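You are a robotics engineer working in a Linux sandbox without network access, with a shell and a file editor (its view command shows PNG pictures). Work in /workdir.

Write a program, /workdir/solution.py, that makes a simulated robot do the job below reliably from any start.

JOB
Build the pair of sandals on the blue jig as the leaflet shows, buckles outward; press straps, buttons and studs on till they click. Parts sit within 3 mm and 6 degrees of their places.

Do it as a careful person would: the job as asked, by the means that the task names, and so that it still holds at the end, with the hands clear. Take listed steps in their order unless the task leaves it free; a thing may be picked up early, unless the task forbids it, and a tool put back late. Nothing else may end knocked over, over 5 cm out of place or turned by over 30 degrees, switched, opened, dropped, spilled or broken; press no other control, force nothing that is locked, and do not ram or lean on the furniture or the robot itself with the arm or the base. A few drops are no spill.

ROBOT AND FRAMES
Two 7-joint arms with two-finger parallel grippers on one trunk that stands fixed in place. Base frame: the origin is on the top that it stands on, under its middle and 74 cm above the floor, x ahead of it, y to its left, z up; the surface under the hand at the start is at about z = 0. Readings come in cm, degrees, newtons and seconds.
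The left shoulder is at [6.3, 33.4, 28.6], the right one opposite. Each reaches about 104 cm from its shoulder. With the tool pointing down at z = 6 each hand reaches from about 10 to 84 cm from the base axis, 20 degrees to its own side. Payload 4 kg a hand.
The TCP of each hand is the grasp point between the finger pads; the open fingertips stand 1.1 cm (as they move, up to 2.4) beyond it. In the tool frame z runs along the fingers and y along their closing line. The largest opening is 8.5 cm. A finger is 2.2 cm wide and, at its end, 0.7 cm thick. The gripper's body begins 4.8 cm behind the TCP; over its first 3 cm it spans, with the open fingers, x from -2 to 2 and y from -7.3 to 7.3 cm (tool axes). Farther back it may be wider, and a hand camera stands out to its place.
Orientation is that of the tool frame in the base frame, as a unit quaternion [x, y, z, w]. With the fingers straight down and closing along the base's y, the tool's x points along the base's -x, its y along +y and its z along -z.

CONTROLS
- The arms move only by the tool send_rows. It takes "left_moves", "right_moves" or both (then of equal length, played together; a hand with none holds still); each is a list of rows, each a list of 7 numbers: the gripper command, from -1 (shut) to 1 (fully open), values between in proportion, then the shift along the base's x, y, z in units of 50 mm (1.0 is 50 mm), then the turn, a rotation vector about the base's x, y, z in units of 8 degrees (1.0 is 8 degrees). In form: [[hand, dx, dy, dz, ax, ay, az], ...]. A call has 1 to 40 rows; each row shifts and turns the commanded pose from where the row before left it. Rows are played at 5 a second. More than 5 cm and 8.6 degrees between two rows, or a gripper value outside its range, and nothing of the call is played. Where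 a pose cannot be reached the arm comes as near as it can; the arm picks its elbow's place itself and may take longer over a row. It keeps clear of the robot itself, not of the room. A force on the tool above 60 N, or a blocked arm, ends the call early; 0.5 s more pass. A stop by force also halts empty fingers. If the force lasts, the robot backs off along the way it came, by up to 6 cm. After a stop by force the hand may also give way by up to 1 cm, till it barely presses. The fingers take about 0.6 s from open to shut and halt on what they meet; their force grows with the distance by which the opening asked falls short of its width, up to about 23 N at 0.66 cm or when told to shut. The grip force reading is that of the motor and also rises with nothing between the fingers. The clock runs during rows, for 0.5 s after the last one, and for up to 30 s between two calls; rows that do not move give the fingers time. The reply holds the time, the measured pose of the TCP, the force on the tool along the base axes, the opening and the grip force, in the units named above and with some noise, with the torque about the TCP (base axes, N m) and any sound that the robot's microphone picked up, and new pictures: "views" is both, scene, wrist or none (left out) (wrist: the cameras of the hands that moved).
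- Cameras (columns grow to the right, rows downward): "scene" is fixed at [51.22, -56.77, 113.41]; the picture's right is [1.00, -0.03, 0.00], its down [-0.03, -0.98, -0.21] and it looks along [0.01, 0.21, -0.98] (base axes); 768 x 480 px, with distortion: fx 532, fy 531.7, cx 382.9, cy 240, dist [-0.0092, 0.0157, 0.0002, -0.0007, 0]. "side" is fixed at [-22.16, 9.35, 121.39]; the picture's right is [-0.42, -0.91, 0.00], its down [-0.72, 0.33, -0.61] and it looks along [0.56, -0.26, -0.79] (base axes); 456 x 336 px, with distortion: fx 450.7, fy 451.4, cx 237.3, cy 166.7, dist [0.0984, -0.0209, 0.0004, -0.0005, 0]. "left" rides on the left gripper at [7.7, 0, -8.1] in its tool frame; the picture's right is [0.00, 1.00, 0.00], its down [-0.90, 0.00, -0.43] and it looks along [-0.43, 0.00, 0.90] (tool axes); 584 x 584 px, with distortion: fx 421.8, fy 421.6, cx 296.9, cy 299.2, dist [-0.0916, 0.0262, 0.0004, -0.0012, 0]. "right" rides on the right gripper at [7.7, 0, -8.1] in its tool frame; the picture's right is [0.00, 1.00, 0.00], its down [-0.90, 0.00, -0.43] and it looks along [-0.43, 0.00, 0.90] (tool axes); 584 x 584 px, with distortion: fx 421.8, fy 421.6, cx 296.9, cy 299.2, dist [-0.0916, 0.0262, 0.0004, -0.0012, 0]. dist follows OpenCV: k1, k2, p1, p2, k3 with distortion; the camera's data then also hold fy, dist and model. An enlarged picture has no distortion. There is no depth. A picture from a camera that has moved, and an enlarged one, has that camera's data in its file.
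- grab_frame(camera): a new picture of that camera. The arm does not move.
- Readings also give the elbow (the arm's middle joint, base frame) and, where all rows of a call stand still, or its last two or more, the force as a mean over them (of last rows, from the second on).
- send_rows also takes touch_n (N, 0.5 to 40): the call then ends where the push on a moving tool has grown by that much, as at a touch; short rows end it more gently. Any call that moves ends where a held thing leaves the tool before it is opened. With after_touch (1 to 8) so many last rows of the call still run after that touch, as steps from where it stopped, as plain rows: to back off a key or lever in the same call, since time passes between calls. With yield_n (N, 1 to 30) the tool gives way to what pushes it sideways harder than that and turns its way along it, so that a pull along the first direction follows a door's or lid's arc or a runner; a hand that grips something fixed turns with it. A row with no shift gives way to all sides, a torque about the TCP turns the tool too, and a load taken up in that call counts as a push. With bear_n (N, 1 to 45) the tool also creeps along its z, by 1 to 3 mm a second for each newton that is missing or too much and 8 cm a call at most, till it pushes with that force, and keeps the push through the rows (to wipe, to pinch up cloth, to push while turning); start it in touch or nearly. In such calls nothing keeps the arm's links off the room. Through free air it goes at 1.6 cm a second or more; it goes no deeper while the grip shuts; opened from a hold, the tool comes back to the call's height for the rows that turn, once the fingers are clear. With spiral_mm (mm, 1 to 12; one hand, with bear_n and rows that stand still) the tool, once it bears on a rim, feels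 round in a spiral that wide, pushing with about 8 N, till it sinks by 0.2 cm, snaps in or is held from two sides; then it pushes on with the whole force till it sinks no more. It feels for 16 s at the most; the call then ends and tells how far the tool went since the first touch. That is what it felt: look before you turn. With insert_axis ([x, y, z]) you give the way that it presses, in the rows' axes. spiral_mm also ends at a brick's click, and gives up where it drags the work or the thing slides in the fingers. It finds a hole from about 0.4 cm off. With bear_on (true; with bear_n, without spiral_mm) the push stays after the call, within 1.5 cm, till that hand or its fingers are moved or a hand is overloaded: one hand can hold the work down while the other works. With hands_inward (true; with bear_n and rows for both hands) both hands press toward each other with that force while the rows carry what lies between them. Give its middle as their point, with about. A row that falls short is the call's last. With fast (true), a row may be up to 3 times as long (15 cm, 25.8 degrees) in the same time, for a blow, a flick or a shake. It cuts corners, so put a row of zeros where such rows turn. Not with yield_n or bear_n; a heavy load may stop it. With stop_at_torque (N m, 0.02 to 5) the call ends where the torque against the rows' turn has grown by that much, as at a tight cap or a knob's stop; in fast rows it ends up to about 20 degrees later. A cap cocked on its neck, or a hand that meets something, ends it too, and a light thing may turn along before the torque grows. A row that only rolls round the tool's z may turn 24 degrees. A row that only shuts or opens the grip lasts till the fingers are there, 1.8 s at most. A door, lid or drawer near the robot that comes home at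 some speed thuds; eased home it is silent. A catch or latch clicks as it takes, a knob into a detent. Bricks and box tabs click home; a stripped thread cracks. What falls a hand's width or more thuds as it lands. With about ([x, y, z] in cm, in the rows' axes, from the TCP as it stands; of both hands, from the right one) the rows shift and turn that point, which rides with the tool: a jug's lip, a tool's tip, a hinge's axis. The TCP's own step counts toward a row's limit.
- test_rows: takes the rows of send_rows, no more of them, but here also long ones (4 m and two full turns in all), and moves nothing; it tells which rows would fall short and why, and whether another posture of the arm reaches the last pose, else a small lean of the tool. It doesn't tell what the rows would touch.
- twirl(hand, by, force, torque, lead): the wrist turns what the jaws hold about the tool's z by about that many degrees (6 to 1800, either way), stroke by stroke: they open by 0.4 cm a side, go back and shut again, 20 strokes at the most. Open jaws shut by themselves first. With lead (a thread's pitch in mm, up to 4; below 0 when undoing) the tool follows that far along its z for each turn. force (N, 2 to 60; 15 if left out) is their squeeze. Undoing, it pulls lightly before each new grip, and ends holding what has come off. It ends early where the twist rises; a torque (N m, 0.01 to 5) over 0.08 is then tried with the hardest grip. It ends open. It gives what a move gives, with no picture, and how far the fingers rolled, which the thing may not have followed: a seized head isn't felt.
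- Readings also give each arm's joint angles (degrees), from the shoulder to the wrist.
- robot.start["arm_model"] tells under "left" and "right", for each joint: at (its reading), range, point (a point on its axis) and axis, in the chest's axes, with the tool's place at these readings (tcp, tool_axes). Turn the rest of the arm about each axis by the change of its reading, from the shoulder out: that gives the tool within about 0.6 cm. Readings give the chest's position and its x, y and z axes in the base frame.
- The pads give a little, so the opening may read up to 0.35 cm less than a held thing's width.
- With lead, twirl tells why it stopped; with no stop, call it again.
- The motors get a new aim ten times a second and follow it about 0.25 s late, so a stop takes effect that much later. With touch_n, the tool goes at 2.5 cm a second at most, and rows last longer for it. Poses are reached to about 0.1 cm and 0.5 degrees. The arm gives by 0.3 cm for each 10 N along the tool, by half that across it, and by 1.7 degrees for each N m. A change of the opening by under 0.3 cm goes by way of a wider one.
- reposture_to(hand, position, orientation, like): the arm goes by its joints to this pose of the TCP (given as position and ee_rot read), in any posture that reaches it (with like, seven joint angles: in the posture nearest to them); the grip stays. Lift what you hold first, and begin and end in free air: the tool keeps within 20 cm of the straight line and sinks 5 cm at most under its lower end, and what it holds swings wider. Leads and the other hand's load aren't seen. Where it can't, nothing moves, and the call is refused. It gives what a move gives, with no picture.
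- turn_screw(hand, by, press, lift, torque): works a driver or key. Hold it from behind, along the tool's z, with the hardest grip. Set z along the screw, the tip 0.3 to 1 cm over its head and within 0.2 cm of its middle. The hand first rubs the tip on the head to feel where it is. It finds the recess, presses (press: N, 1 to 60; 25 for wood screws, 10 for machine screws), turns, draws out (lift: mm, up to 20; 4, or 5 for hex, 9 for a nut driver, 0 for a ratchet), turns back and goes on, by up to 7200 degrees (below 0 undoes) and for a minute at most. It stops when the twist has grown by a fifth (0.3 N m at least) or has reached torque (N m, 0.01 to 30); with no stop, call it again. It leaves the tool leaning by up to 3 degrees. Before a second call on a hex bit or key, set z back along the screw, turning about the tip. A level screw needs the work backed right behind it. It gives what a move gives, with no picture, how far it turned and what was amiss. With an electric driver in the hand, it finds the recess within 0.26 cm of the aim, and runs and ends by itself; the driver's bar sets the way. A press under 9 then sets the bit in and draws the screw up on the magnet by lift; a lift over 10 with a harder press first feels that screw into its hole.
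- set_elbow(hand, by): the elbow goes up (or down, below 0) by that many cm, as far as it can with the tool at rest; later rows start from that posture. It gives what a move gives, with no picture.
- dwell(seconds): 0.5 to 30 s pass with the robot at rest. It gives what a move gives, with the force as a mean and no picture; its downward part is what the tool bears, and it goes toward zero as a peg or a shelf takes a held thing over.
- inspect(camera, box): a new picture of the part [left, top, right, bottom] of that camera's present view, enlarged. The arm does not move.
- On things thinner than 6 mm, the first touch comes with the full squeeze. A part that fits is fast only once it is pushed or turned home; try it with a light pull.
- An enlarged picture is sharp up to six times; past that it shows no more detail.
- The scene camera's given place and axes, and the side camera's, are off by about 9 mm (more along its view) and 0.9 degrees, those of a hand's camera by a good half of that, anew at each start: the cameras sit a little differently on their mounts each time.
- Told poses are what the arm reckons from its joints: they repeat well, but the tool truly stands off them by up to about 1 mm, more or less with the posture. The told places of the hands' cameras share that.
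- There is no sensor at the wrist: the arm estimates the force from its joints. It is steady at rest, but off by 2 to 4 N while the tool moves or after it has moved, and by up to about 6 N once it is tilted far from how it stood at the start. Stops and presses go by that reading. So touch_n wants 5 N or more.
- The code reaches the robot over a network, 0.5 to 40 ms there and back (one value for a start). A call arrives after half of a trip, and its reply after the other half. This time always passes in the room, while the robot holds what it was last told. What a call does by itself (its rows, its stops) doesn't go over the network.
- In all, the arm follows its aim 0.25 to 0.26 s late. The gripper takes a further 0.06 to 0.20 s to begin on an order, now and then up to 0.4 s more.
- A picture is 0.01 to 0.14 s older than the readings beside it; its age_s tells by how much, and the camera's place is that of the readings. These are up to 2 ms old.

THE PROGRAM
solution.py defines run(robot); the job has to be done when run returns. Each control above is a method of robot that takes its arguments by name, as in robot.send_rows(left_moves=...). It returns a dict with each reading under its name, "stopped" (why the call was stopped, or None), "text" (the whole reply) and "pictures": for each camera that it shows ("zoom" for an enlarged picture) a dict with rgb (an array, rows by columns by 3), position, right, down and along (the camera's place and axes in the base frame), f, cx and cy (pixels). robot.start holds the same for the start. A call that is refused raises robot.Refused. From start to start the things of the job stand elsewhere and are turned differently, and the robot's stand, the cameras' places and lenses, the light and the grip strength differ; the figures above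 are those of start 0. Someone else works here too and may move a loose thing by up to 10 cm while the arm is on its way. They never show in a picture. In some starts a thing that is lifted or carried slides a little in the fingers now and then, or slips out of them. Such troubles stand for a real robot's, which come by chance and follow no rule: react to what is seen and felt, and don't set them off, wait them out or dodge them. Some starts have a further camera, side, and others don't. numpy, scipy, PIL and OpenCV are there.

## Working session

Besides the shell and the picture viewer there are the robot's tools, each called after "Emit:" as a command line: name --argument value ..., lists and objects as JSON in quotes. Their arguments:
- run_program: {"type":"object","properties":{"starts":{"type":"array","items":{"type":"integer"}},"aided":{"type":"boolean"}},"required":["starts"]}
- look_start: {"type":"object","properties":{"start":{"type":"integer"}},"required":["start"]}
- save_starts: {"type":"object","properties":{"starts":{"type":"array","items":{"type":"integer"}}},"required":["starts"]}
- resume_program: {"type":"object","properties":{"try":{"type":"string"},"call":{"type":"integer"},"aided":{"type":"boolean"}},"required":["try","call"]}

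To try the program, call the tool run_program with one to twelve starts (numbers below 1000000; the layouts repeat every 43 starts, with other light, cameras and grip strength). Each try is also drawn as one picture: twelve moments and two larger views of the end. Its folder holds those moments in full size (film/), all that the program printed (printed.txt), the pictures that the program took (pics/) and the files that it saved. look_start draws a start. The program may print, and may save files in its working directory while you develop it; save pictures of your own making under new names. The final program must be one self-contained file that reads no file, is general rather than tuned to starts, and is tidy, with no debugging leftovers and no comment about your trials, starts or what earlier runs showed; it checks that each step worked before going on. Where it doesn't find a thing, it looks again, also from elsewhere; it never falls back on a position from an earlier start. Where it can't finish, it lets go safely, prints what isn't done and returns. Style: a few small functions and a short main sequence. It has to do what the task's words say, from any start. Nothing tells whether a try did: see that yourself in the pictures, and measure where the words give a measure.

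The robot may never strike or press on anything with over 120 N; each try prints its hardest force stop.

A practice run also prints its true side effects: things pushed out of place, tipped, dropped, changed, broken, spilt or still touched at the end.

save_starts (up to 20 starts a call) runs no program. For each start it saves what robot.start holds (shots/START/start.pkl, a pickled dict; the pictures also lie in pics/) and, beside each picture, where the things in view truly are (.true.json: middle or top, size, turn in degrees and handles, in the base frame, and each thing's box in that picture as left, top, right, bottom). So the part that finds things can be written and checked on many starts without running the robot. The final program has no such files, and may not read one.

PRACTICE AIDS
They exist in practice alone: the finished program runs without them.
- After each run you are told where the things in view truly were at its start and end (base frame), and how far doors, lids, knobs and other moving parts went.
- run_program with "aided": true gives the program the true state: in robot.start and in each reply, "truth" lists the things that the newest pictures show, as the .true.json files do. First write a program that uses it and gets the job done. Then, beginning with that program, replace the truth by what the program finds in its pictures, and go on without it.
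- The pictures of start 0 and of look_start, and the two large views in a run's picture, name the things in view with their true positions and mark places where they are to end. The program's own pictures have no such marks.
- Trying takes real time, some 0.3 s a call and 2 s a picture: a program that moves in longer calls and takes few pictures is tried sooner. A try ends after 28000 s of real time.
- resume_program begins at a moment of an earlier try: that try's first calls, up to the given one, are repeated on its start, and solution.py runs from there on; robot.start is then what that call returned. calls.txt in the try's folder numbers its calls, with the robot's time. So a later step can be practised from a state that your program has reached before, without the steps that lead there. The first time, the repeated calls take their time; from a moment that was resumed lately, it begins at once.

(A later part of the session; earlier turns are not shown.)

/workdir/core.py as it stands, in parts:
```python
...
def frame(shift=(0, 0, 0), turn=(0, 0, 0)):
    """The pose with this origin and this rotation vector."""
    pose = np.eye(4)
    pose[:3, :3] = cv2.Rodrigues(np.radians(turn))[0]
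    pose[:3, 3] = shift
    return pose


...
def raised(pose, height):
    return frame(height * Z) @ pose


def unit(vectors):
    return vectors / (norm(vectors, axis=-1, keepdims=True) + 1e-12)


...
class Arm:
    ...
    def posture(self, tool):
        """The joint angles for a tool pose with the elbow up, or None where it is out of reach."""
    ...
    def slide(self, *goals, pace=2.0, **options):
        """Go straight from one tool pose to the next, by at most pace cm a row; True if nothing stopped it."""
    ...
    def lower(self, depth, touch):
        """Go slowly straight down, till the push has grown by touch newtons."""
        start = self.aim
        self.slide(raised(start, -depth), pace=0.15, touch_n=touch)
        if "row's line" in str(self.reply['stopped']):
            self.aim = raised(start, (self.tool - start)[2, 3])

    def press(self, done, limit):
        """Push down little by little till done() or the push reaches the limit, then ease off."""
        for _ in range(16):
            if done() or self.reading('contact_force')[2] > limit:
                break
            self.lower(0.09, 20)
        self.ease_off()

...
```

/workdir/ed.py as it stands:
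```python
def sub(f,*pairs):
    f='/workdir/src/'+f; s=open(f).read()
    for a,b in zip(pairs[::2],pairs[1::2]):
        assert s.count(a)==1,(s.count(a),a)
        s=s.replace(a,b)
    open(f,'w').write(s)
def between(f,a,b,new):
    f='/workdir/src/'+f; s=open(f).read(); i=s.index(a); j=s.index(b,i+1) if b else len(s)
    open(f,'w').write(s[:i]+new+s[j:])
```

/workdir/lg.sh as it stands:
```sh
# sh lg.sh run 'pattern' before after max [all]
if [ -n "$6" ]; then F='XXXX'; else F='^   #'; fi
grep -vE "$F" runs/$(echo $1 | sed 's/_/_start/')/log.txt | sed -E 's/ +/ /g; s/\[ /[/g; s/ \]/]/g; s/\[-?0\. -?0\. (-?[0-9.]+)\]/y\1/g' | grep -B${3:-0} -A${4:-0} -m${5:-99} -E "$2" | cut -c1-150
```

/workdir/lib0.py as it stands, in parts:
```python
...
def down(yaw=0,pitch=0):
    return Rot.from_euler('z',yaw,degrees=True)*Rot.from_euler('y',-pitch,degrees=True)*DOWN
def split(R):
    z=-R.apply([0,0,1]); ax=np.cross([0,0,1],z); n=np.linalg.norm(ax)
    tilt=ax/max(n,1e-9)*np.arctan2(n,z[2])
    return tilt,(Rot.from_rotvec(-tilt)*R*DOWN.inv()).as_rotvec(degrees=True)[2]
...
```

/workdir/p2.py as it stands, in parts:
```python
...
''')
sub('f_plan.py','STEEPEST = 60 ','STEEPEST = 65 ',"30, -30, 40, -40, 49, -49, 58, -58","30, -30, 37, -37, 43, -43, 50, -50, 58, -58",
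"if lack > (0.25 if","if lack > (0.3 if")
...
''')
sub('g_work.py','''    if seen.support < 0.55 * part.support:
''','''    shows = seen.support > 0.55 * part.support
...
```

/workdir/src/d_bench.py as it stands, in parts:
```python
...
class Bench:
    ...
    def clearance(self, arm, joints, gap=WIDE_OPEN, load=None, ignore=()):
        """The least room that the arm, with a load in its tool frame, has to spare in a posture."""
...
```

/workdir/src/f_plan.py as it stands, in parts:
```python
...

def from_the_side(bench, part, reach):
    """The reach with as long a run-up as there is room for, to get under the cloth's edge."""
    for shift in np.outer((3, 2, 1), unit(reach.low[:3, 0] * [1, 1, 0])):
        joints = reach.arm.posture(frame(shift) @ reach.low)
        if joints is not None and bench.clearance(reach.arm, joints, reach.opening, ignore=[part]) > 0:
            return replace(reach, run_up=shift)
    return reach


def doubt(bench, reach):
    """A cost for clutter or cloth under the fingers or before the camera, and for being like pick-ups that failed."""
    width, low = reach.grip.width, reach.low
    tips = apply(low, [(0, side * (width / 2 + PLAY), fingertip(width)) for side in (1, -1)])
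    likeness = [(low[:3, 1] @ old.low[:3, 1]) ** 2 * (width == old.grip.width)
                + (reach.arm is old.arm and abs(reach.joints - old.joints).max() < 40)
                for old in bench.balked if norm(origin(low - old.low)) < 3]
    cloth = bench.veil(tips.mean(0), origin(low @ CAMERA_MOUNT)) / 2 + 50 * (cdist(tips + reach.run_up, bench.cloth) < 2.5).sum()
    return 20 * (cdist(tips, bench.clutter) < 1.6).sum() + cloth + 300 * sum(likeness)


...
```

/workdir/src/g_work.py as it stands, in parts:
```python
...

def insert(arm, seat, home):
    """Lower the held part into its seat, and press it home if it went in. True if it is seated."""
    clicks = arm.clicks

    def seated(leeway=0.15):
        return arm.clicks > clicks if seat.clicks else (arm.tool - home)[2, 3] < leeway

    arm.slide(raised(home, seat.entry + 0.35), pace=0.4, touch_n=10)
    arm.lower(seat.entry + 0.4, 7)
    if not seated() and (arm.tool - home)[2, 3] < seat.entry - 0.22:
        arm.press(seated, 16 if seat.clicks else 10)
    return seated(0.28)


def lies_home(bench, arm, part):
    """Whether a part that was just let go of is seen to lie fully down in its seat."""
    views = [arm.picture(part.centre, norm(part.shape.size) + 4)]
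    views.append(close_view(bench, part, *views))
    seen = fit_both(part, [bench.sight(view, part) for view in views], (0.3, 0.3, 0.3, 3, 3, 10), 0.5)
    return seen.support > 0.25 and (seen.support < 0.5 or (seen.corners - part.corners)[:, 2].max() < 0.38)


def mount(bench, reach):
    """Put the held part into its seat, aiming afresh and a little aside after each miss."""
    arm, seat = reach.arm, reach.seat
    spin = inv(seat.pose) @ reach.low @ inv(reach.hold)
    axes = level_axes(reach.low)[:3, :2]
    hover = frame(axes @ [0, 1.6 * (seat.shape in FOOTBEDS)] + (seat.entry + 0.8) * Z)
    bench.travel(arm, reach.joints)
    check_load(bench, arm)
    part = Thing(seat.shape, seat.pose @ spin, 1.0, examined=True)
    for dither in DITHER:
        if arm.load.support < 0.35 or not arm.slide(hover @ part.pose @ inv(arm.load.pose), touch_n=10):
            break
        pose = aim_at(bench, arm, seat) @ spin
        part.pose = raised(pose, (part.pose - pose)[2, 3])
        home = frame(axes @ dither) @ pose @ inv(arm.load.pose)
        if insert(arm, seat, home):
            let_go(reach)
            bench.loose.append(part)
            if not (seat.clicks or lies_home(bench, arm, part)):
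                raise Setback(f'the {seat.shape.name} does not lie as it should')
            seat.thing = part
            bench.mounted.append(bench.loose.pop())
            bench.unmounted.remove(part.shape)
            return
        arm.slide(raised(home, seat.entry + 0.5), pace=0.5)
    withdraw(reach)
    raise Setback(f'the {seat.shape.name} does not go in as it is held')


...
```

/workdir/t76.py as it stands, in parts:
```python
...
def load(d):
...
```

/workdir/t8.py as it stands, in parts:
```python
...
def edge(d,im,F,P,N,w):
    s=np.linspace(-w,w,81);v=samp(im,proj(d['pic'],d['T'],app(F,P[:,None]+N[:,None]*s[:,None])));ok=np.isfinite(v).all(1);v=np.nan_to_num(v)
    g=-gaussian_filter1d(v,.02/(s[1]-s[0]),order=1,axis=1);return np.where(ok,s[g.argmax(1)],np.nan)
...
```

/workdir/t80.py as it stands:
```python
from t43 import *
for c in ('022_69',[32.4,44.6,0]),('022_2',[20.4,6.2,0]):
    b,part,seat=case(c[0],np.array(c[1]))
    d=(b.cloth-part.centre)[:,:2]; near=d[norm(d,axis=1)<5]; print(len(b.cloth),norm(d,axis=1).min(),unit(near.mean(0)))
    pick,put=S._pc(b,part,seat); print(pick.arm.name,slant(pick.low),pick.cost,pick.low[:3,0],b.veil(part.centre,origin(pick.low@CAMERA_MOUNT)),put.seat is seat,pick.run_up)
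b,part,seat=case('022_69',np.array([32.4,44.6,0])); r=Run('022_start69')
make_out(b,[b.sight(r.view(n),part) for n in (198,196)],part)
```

View /workdir/v/m.png

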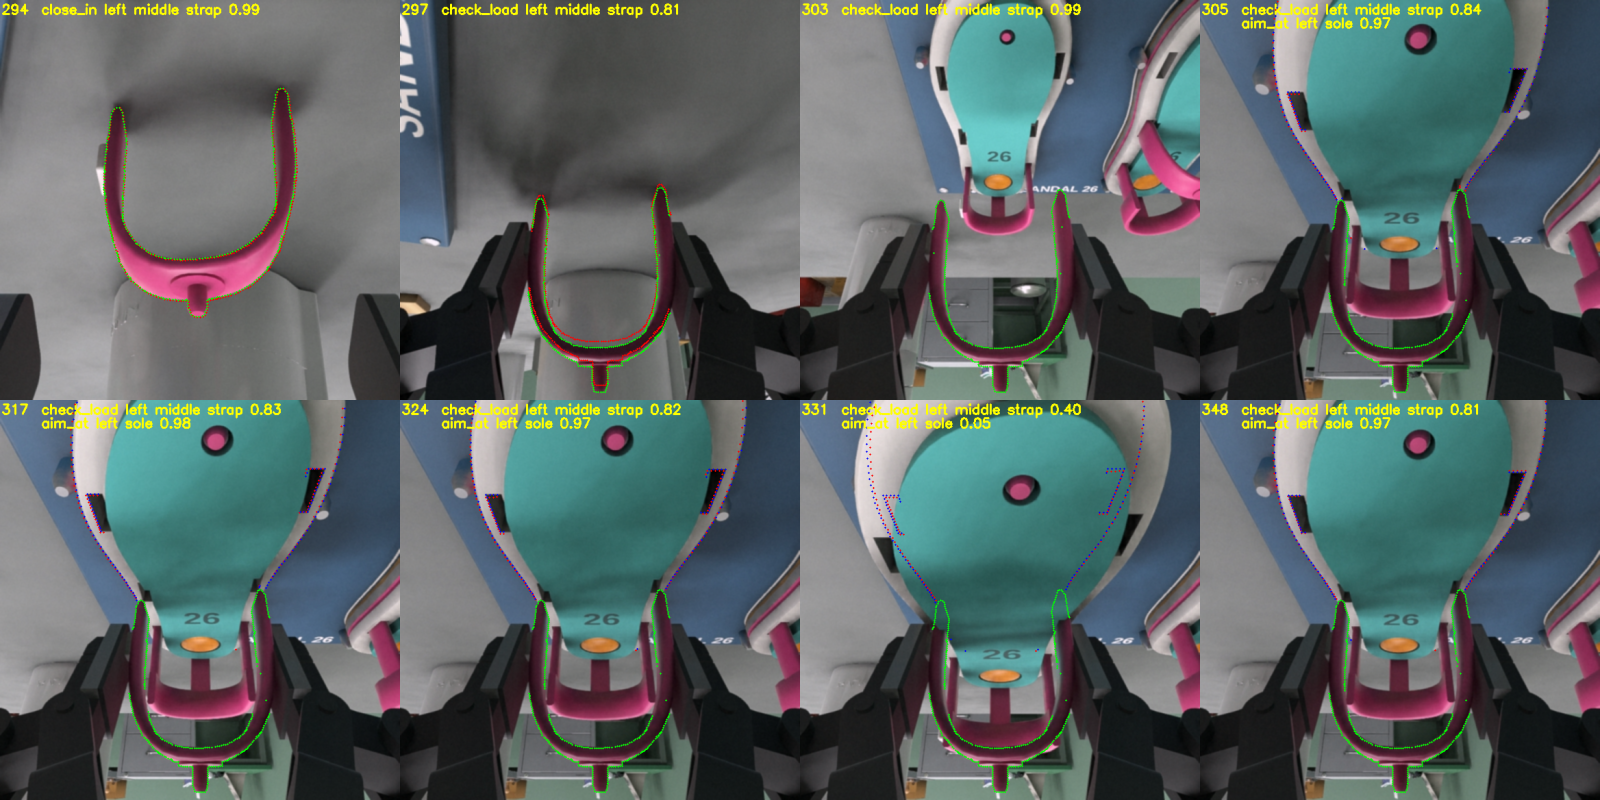

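```bash
cd /workdir && python3 - <<'E'
import pickle
s,L=pickle.load(open('/workdir/runs/022_start58/log.pkl','rb'))
for n in range(294,440):
    r=L[n-1][2]
    if isinstance(r,str): continue
    if L[n-1][0]=='inspect' and n<410:
        print(n,r['right_position'] if 'right_position' in r else '',[(t['name'][5:11],t['centre'],t.get('tilt'),t.get('turn',t.get('yaw'))) for t in r.get('truth',[]) if t['name'] in('left middle strap','left sandal sole')])
    elif r.get('heard'): print('   ',n,r['heard'],r['right_position'][2],r['right_contact_force'][2])
print(L[296][2]['truth'][0])
E
```

```text
294  [('sandal', [28.5, -46.3, 2.2], 0, -90.0), ('middle', [11.5, -45.9, 3.4], 0, -159.0)]
297  [('sandal', [28.5, -46.3, 2.2], 0, -90.0), ('middle', [11.5, -45.9, 3.5], 1, -159.0)]
303  [('sandal', [28.5, -46.3, 2.2], 0, -90.0), ('middle', [31.8, -46.2, 14.0], 0, -90.0)]
305  [('sandal', [28.5, -46.3, 2.2], 0, -90.0), ('middle', [27.8, -46.2, 6.9], 0, -90.0)]
317  [('sandal', [28.5, -46.3, 2.2], 0, -90.0), ('middle', [27.9, -46.2, 6.9], 0, -90.0)]
    320 snap 5.03 6.4
    321 pop 5.06 1.9
324  [('sandal', [28.5, -46.3, 2.2], 0, -90.0), ('middle', [27.9, -46.2, 6.8], 0, -90.0)]
    327 snap 5.01 7.5
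    328 pop 5.02 3.2
    329 snap 6.46 -2.2
331  [('sandal', [28.5, -46.3, 3.9], 0, -90.0), ('middle', [27.9, -46.2, 6.8], 0, -90.0)]
    333 pop 5.29 -0.9
348  [('sandal', [28.4, -46.3, 2.2], 0, -90.0), ('middle', [27.9, -46.1, 6.8], 0, -90.0)]
    360 snap 6.39 -3.3
362  [('sandal', [28.5, -46.2, 3.9], 0, -90.0), ('middle', [27.8, -46.0, 6.8], 0, -90.0)]
    364 pop 5.08 2.1
    373 snap 6.43 -2.4
375  [('sandal', [28.5, -46.3, 3.8], 0, -89.0), ('middle', [27.8, -46.2, 6.7], 0, -90.0)]
    377 pop 5.07 3.2
    379 snap 5.02 5.6
    380 pop 5.02 7.0
    386 snap 6.45 -2.3
388  [('sandal', [28.6, -46.3, 3.9], 0, -89.0), ('middle', [27.9, -46.2, 6.8], 0, -90.0)]
    391 pop 5.27 0.6
    392 snap 5.27 2.7
    393 pop 5.26 3.8
    394 snap 5.26 8.4
    398 pop 5.26 2.3
405  [('sandal', [28.5, -46.2, 2.2], 0, -89.0), ('middle', [31.8, -74.4, 13.8], 1, -90.0)]
    430 snap 4.9 2.5
{'name': 'left sandal sole', 'centre': [28.5, -46.3, 2.2], 'size': [7.8, 18.1, 2.3], 'yaw': -90.0, 'tilt': 0, 'foot_top_z': [1.0, 3.3]}
```

```bash
cd /workdir && python3 - <<'E'
import glob,re,collections,numpy as np
H=collections.defaultdict(list)
for f in sorted(glob.glob('runs/0[12][0-9]_*/log.txt')):
    if int(f[5:8])<16: continue
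    last=None
    for l in open(f):
        m=re.match(r'  INS (.*) (OK|MISS) #(\d+) \[.*?\] (.*)',l)
        if not m: continue
        kind=' '.join(m[1].split()[-2:]) if 'strap' in m[1] or 'flower' in m[1] else m[1].split()[-1]
        seq=m[4].split()
        if not seq: continue
        h=float(seq[-1].split('/')[0]); H[kind,m[2]].append(h)
        if m[2]=='MISS' and h<.42 and kind.split()[-1] in('strap','button','stud') and '_start58' not in f: print(f[5:16],m[1],m[3],' '.join(seq[:2]+['..']+seq[-3:]))
        if m[2]=='OK' and h>.15 and kind.split()[-1] not in('strap','button','stud'): print('   OK',f[5:16],m[1],m[3],' '.join(seq[:2]+['..']+seq[-3:]))
for k in sorted(H): print(k,len(H[k]),np.percentile(H[k],[0,5,50,95,100]).round(2))
E
```

```text
016_start16 green button 782 0.04/2 -0.11/2 .. -0.17/20 -0.24/21<pop> -0.15/4<snap>
016_start16 green button 1019 0.37/3 0.32/4 .. -0.30/11 -0.31/12 -0.27/2<pop>
   OK 016_start24 heel cushion 157 0.18/2 0.18/4 .. 0.18/9 0.18/11 0.18/1
   OK 018_start13 left footbed 178 0.20/5 0.17/4 .. 0.15/6 0.14/6 0.17/1
   OK 018_start2/ left sole 93 0.36/2 0.38/1 .. 0.26/-0 0.14/1 0.21/1
   OK 020_start2/ left sole 70 0.48/2 0.49/2 .. 0.23/1 0.09/2 0.20/3
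   OK 020_start7/ heel cushion 150 0.22/4 0.22/6 .. 0.20/9 0.20/11 0.21/2
020_start7/ left middle strap 422 0.44/-0 0.42/1 .. 0.27/15 0.26/17 0.32/3
020_start7/ left middle strap 440 0.40/0 0.39/1 .. 0.28/14 0.27/16 0.33/1
020_start7/ left middle strap 458 0.36/1 0.36/2 .. 0.21/14 0.20/16 0.26/1
   OK 022_start18 left footbed 178 0.25/1 0.25/2 .. 0.24/8 0.23/11 0.25/1
('button', 'MISS') 138 [-0.27  0.55  0.64  0.93  0.97]
('button', 'OK') 80 [-0.13 -0.01  0.01  0.05  0.26]
('cushion', 'MISS') 1 [0.44 0.44 0.44 0.44 0.44]
('cushion', 'OK') 88 [-0.08 -0.05 -0.    0.06  0.21]
('footbed', 'MISS') 7 [0.43 0.44 0.5  0.59 0.63]
('footbed', 'OK') 94 [-0.03 -0.02  0.03  0.12  0.25]
('heel strap', 'MISS') 1 [1.14 1.14 1.14 1.14 1.14]
('heel strap', 'OK') 87 [-0.09 -0.06 -0.01  0.05  0.11]
('large flower', 'MISS') 8 [1.48 1.49 1.52 1.64 1.69]
('large flower', 'OK') 85 [-0.11 -0.02  0.01  0.04  0.14]
('middle strap', 'MISS') 20 [0.07 0.08 0.32 1.84 1.93]
('middle strap', 'OK') 91 [-0.09 -0.07 -0.01  0.06  0.52]
('small flower', 'OK') 79 [-0.04 -0.01  0.02  0.07  0.13]
('sole', 'OK') 93 [-0.08 -0.05  0.    0.07  0.21]
('stud', 'MISS') 57 [0.59 0.68 0.96 1.02 1.03]
('stud', 'OK') 76 [-0.07 -0.02  0.02  0.07  0.11]
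('toe strap', 'MISS') 4 [1.08 1.08 1.1  1.54 1.62]
('toe strap', 'OK') 86 [-0.08 -0.06 -0.01  0.05  0.11]
```

```bash
cd /workdir && python3 - <<'E'
from ed import *
between('g_work.py','def insert(','def lies_home(','''def insert(arm, seat, home):
    """Lower the held part into its seat, and press it home if it went in. True if it clicked or is all the way down."""
    clicks = arm.clicks

    def height():
        return (arm.tool - home)[2, 3]

    def seated():
        return arm.clicks > clicks if seat.clicks else height() < 0.15

    arm.slide(raised(home, seat.entry + 0.35), pace=0.4, touch_n=10)
    arm.lower(seat.entry + 0.4, 7)
    if not seated() and height() < seat.entry - 0.22:
        arm.press(seated, 16 if seat.clicks else 10)
    return seated() or height() < 0.28


''')
sub('g_work.py',"""        home = frame(axes @ dither) @ pose @ inv(arm.load.pose)
""","""        home, clicks = frame(axes @ dither) @ pose @ inv(arm.load.pose), arm.clicks
""","if not (seat.clicks or lies_home(bench, arm, part)):","if not (arm.clicks > clicks or lies_home(bench, arm, part)):")
E
sh build.sh; sh lg.sh 022_46 'PLAN right footbed' 0 20 1 | cut -c1-130; sh lg.sh 022_46 'HOME .* cushion'; sh lg.sh 022_18 'HOME .* cushion'; python3 - <<'E'
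import pickle
for run,lo,hi,side in (('46',200,260,'right'),('18',176,196,'left')):
  s,L=pickle.load(open(f'/workdir/runs/022_start{run}/log.pkl','rb'))
  for n in range(lo,hi):
    r=L[n-1][2]
    if L[n-1][0]=='inspect': print(n,[(t['name'][-4:],t['centre'],t.get('tilt'),t.get('yaw')) for t in r.get('truth',[]) if t['name'] in(side+' footbed',side+' sandal sole','heel cushion')])
E
```

```text
PLAN right footbed [26.3 -63.12 1.7] y-91.5 0.88 right tilt 10 cost 371 65 home cpu 0.3
 fit #178 close_in right footbed [0.02 -0.03 0.] y0.1 0.91
 load #181 [0.25 -0.1 0.] y1.8 0.85
 load #187 y-0. y0. 0.97
 load #189 y0. y0. 0.95
 fit #189 aim_at right sole [-0.02 0.05 0.] y-0.2 1.00
 INS right footbed MISS #189 [0.02 -0.03] 0.43/-1
 load #194 [-0.1 0.01 0.06] [0.1 -0.5 -0.2] 0.95
 fit #194 aim_at right sole [-0.01 0.1 -0.] y-0.1 1.00
 INS right footbed MISS #194 [0.04 -0.04] 0.48/0
 load #199 [0.01 0.03 -0.33] [0. 0.1 -0.5] 0.79
 fit #199 aim_at right sole [0.02 0.09 0.] y-0. 1.00
 INS right footbed MISS #199 [-0.02 -0.05] 0.63/-1
 load #204 y0. y0. 1.00
 fit #204 aim_at right sole [-0. 0.1 0.01] y-0.1 1.00
 INS right footbed MISS #204 [0. -0.09] 0.51/-1
 load #209 [0.01 -0. -0.08] [0.1 -2.1 -0.] 0.95
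 fit #209 aim_at right sole [-0. 0.08 0.02] y-0. 1.00
 INS right footbed OK #209 [-0.01 -0.04] 0.12/4
 HOME #217 right footbed [-0.02 0.06 0.07] [0.3 -1.9 0.1] dz 0.19 sup 0.84
 see #219 #221 left footbed (0.94) -> left footbed [31.07 -3.77 1.7] y-90.6 0.88 cpu 0.3
 HOME #140 heel cushion [-0. -0.08 -0.06] [1.3 -3.1 0.1] dz 0.00 sup 1.00
--
 HOME #171 heel cushion [0.02 -0.02 -0.09] [-2.2 -1.6 1.] dz -0.04 sup 1.00
 HOME #128 heel cushion [-0.02 -0.01 -0.13] [0.3 0.5 -1.4] dz -0.12 sup 1.00
--
 HOME #162 heel cushion [-0.07 0.07 -0.07] [1. 2.1 0.1] dz -0.02 sup 1.00
204 [('hion', [27.7, -26.3, 2.7], 0, -78.0), ('sole', [33.6, -38.6, 2.2], 0, -91.0), ('tbed', [33.7, -40.1, 4.3], 0, -91.0), ('hion', [27.8, -38.5, 2.7], 0, 168.0)]
209 [('hion', [27.7, -26.3, 2.7], 0, -78.0), ('sole', [33.6, -38.6, 2.2], 0, -91.0), ('tbed', [33.7, -40.1, 4.2], 2, -91.0), ('hion', [27.8, -38.5, 2.7], 0, 168.0)]
215 [('hion', [27.7, -26.3, 2.7], 0, -78.0), ('sole', [33.6, -38.6, 2.2], 0, -91.0), ('tbed', [33.7, -38.6, 3.0], 0, -91.0), ('hion', [27.8, -38.5, 2.7], 0, 168.0)]
217 [('hion', [27.7, -26.3, 2.7], 0, -78.0), ('sole', [33.6, -38.6, 2.2], 0, -91.0), ('tbed', [33.7, -38.6, 3.0], 0, -91.0), ('hion', [27.8, -38.5, 2.7], 0, 168.0)]
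219 [('hion', [27.7, -26.3, 2.7], 0, -78.0), ('sole', [33.6, -38.6, 2.2], 0, -91.0), ('tbed', [33.7, -38.6, 3.0], 0, -91.0), ('hion', [27.8, -38.5, 2.7], 0, 168.0)]
221 [('hion', [27.7, -26.3, 2.7], 0, -78.0), ('sole', [33.6, -38.6, 2.2], 0, -91.0), ('tbed', [33.7, -38.6, 3.0], 0, -91.0), ('hion', [27.8, -38.5, 2.7], 0, 168.0)]
225 [('hion', [27.7, -26.3, 2.7], 0, -78.0), ('sole', [33.6, -38.6, 2.2], 0, -91.0), ('tbed', [33.7, -38.6, 3.0], 0, -91.0), ('hion', [27.8, -38.5, 2.7], 0, 168.0)]
228 [('hion', [27.7, -26.3, 2.7], 0, -78.0), ('sole', [33.6, -38.6, 2.2], 0, -91.0), ('tbed', [33.7, -38.6, 3.0], 0, -91.0), ('hion', [27.8, -38.5, 2.7], 0, 168.0)]
233 [('hion', [27.7, -26.3, 2.7], 0, -78.0), ('sole', [33.6, -38.6, 2.2], 0, -91.0), ('tbed', [33.7, -38.6, 3.0], 0, -91.0), ('hion', [27.8, -38.5, 2.7], 0, 168.0)]
235 [('hion', [27.7, -26.3, 2.7], 0, -78.0), ('sole', [33.6, -38.6, 2.2], 0, -91.0), ('tbed', [33.7, -38.6, 3.0], 0, -91.0), ('hion', [27.8, -38.5, 2.7], 0, 168.0)]
241 [('hion', [27.7, -26.3, 2.7], 0, -78.0), ('sole', [33.6, -38.6, 2.2], 0, -91.0), ('tbed', [33.7, -38.6, 3.0], 0, -91.0), ('hion', [27.8, -38.5, 2.7], 0, 168.0)]
244 [('hion', [27.7, -26.3, 2.7], 0, -78.0), ('sole', [33.6, -38.6, 2.2], 0, -91.0), ('tbed', [33.7, -38.6, 3.0], 0, -91.0), ('hion', [27.8, -38.5, 2.7], 0, 168.0)]
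247 [('hion', [27.7, -26.3, 2.7], 0, -78.0), ('sole', [33.6, -38.6, 2.2], 0, -91.0), ('tbed', [33.7, -38.6, 3.0], 0, -91.0), ('hion', [27.8, -38.5, 2.7], 0, 168.0)]
250 [('hion', [27.7, -26.3, 2.7], 0, -78.0), ('sole', [33.6, -38.6, 2.2], 0, -91.0), ('tbed', [33.7, -38.6, 3.0], 0, -91.0), ('hion', [27.8, -38.5, 2.7], 0, 168.0)]
253 [('hion', [27.7, -26.3, 2.7], 0, -78.0), ('sole', [33.6, -38.6, 2.2], 0, -91.0), ('tbed', [33.7, -38.6, 3.0], 0, -91.0), ('hion', [27.8, -38.5, 2.7], 0, 168.0)]
256 [('hion', [27.7, -26.3, 2.7], 0, -78.0), ('sole', [33.6, -38.6, 2.2], 0, -91.0), ('tbed', [33.7, -38.6, 3.0], 0, -91.0), ('hion', [27.8, -38.5, 2.7], 0, 168.0)]
176 [('sole', [33.5, 3.7, 2.2], 0, -90.0), ('tbed', [33.7, 3.6, 10.8], 2, -90.0), ('hion', [27.6, -8.6, 2.7], 0, -87.0), ('hion', [27.6, 3.8, 2.7], 0, -56.0)]
178 [('sole', [33.5, 3.7, 2.2], 0, -90.0), ('tbed', [33.7, 2.1, 4.5], 2, -89.0), ('hion', [27.6, -8.6, 2.7], 0, -87.0), ('hion', [27.6, 3.8, 2.7], 0, -56.0)]
191 [('sole', [33.5, 3.8, 2.2], 0, -90.0), ('tbed', [33.6, 4.0, 3.3], 3, -90.0), ('hion', [27.6, -8.6, 2.7], 0, -87.0), ('hion', [27.7, 3.8, 2.7], 0, -56.0)]
193 [('sole', [33.5, 3.8, 2.2], 0, -90.0), ('tbed', [33.6, 4.0, 3.3], 3, -90.0), ('hion', [27.6, -8.6, 2.7], 0, -87.0), ('hion', [27.7, 3.8, 2.7], 0, -56.0)]
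195 [('sole', [33.5, 3.8, 2.2], 0, -90.0), ('tbed', [33.6, 4.0, 3.3], 3, -90.0), ('hion', [27.6, -8.6, 2.7], 0, -87.0), ('hion', [27.7, 3.8, 2.7], 0, -56.0)]
```

```bash
cd /workdir && python3 - <<'E'
from ed import *
between('f_plan.py','def from_the_side(','def doubt(','''def from_the_side(bench, part, reach):
    """The reach with as long a run-up as there is room for, to get under the cloth's edge."""
    for shift in np.outer((3, 2, 1, 0), unit(reach.low[:3, 0] * [1, 1, 0])):
        joints = reach.arm.posture(frame(shift) @ reach.low)
        if joints is not None and bench.clearance(reach.arm, joints, reach.opening, ignore=[part]) > 0:
            break
    return replace(reach, run_up=shift, cost=reach.cost + 50 * (3 - norm(shift)))


''')
E
sh build.sh; python3 t80.py; (timeout 550 python3 mc.py 60 72 > o1.txt 2>&1 & timeout 550 python3 mc.py 75 87 > o2.txt 2>&1; wait); cat o1.txt o2.txt | cut -c1-400
```

```text
129 1.1165477234424837 [0.46 0.89]
left 0.0 409.9833057212427 [-0.18 -0.98  0.  ] 50 True [-0.18 -0.98  0.  ]
141 0.7017525174890825 [-0.4   0.92]
right 0.0 369.86829702671236 [ 0.72 -0.69  0.  ] 100 True [ 2.17 -2.07  0.  ]
  see #198 #196 heel cushion (0.99) -> heel cushion [33.55 43.86 -0.  ] [-0.   0.   2.3] 0.60 cpu 0.6
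66 73s leftoestr the left arm has no free w,the left arm has no free w,the left arm has no free w,l t43 c537+255,30s
78 50s rigmidstr the left arm has no free w,R:l t30 c526+154,18s
```

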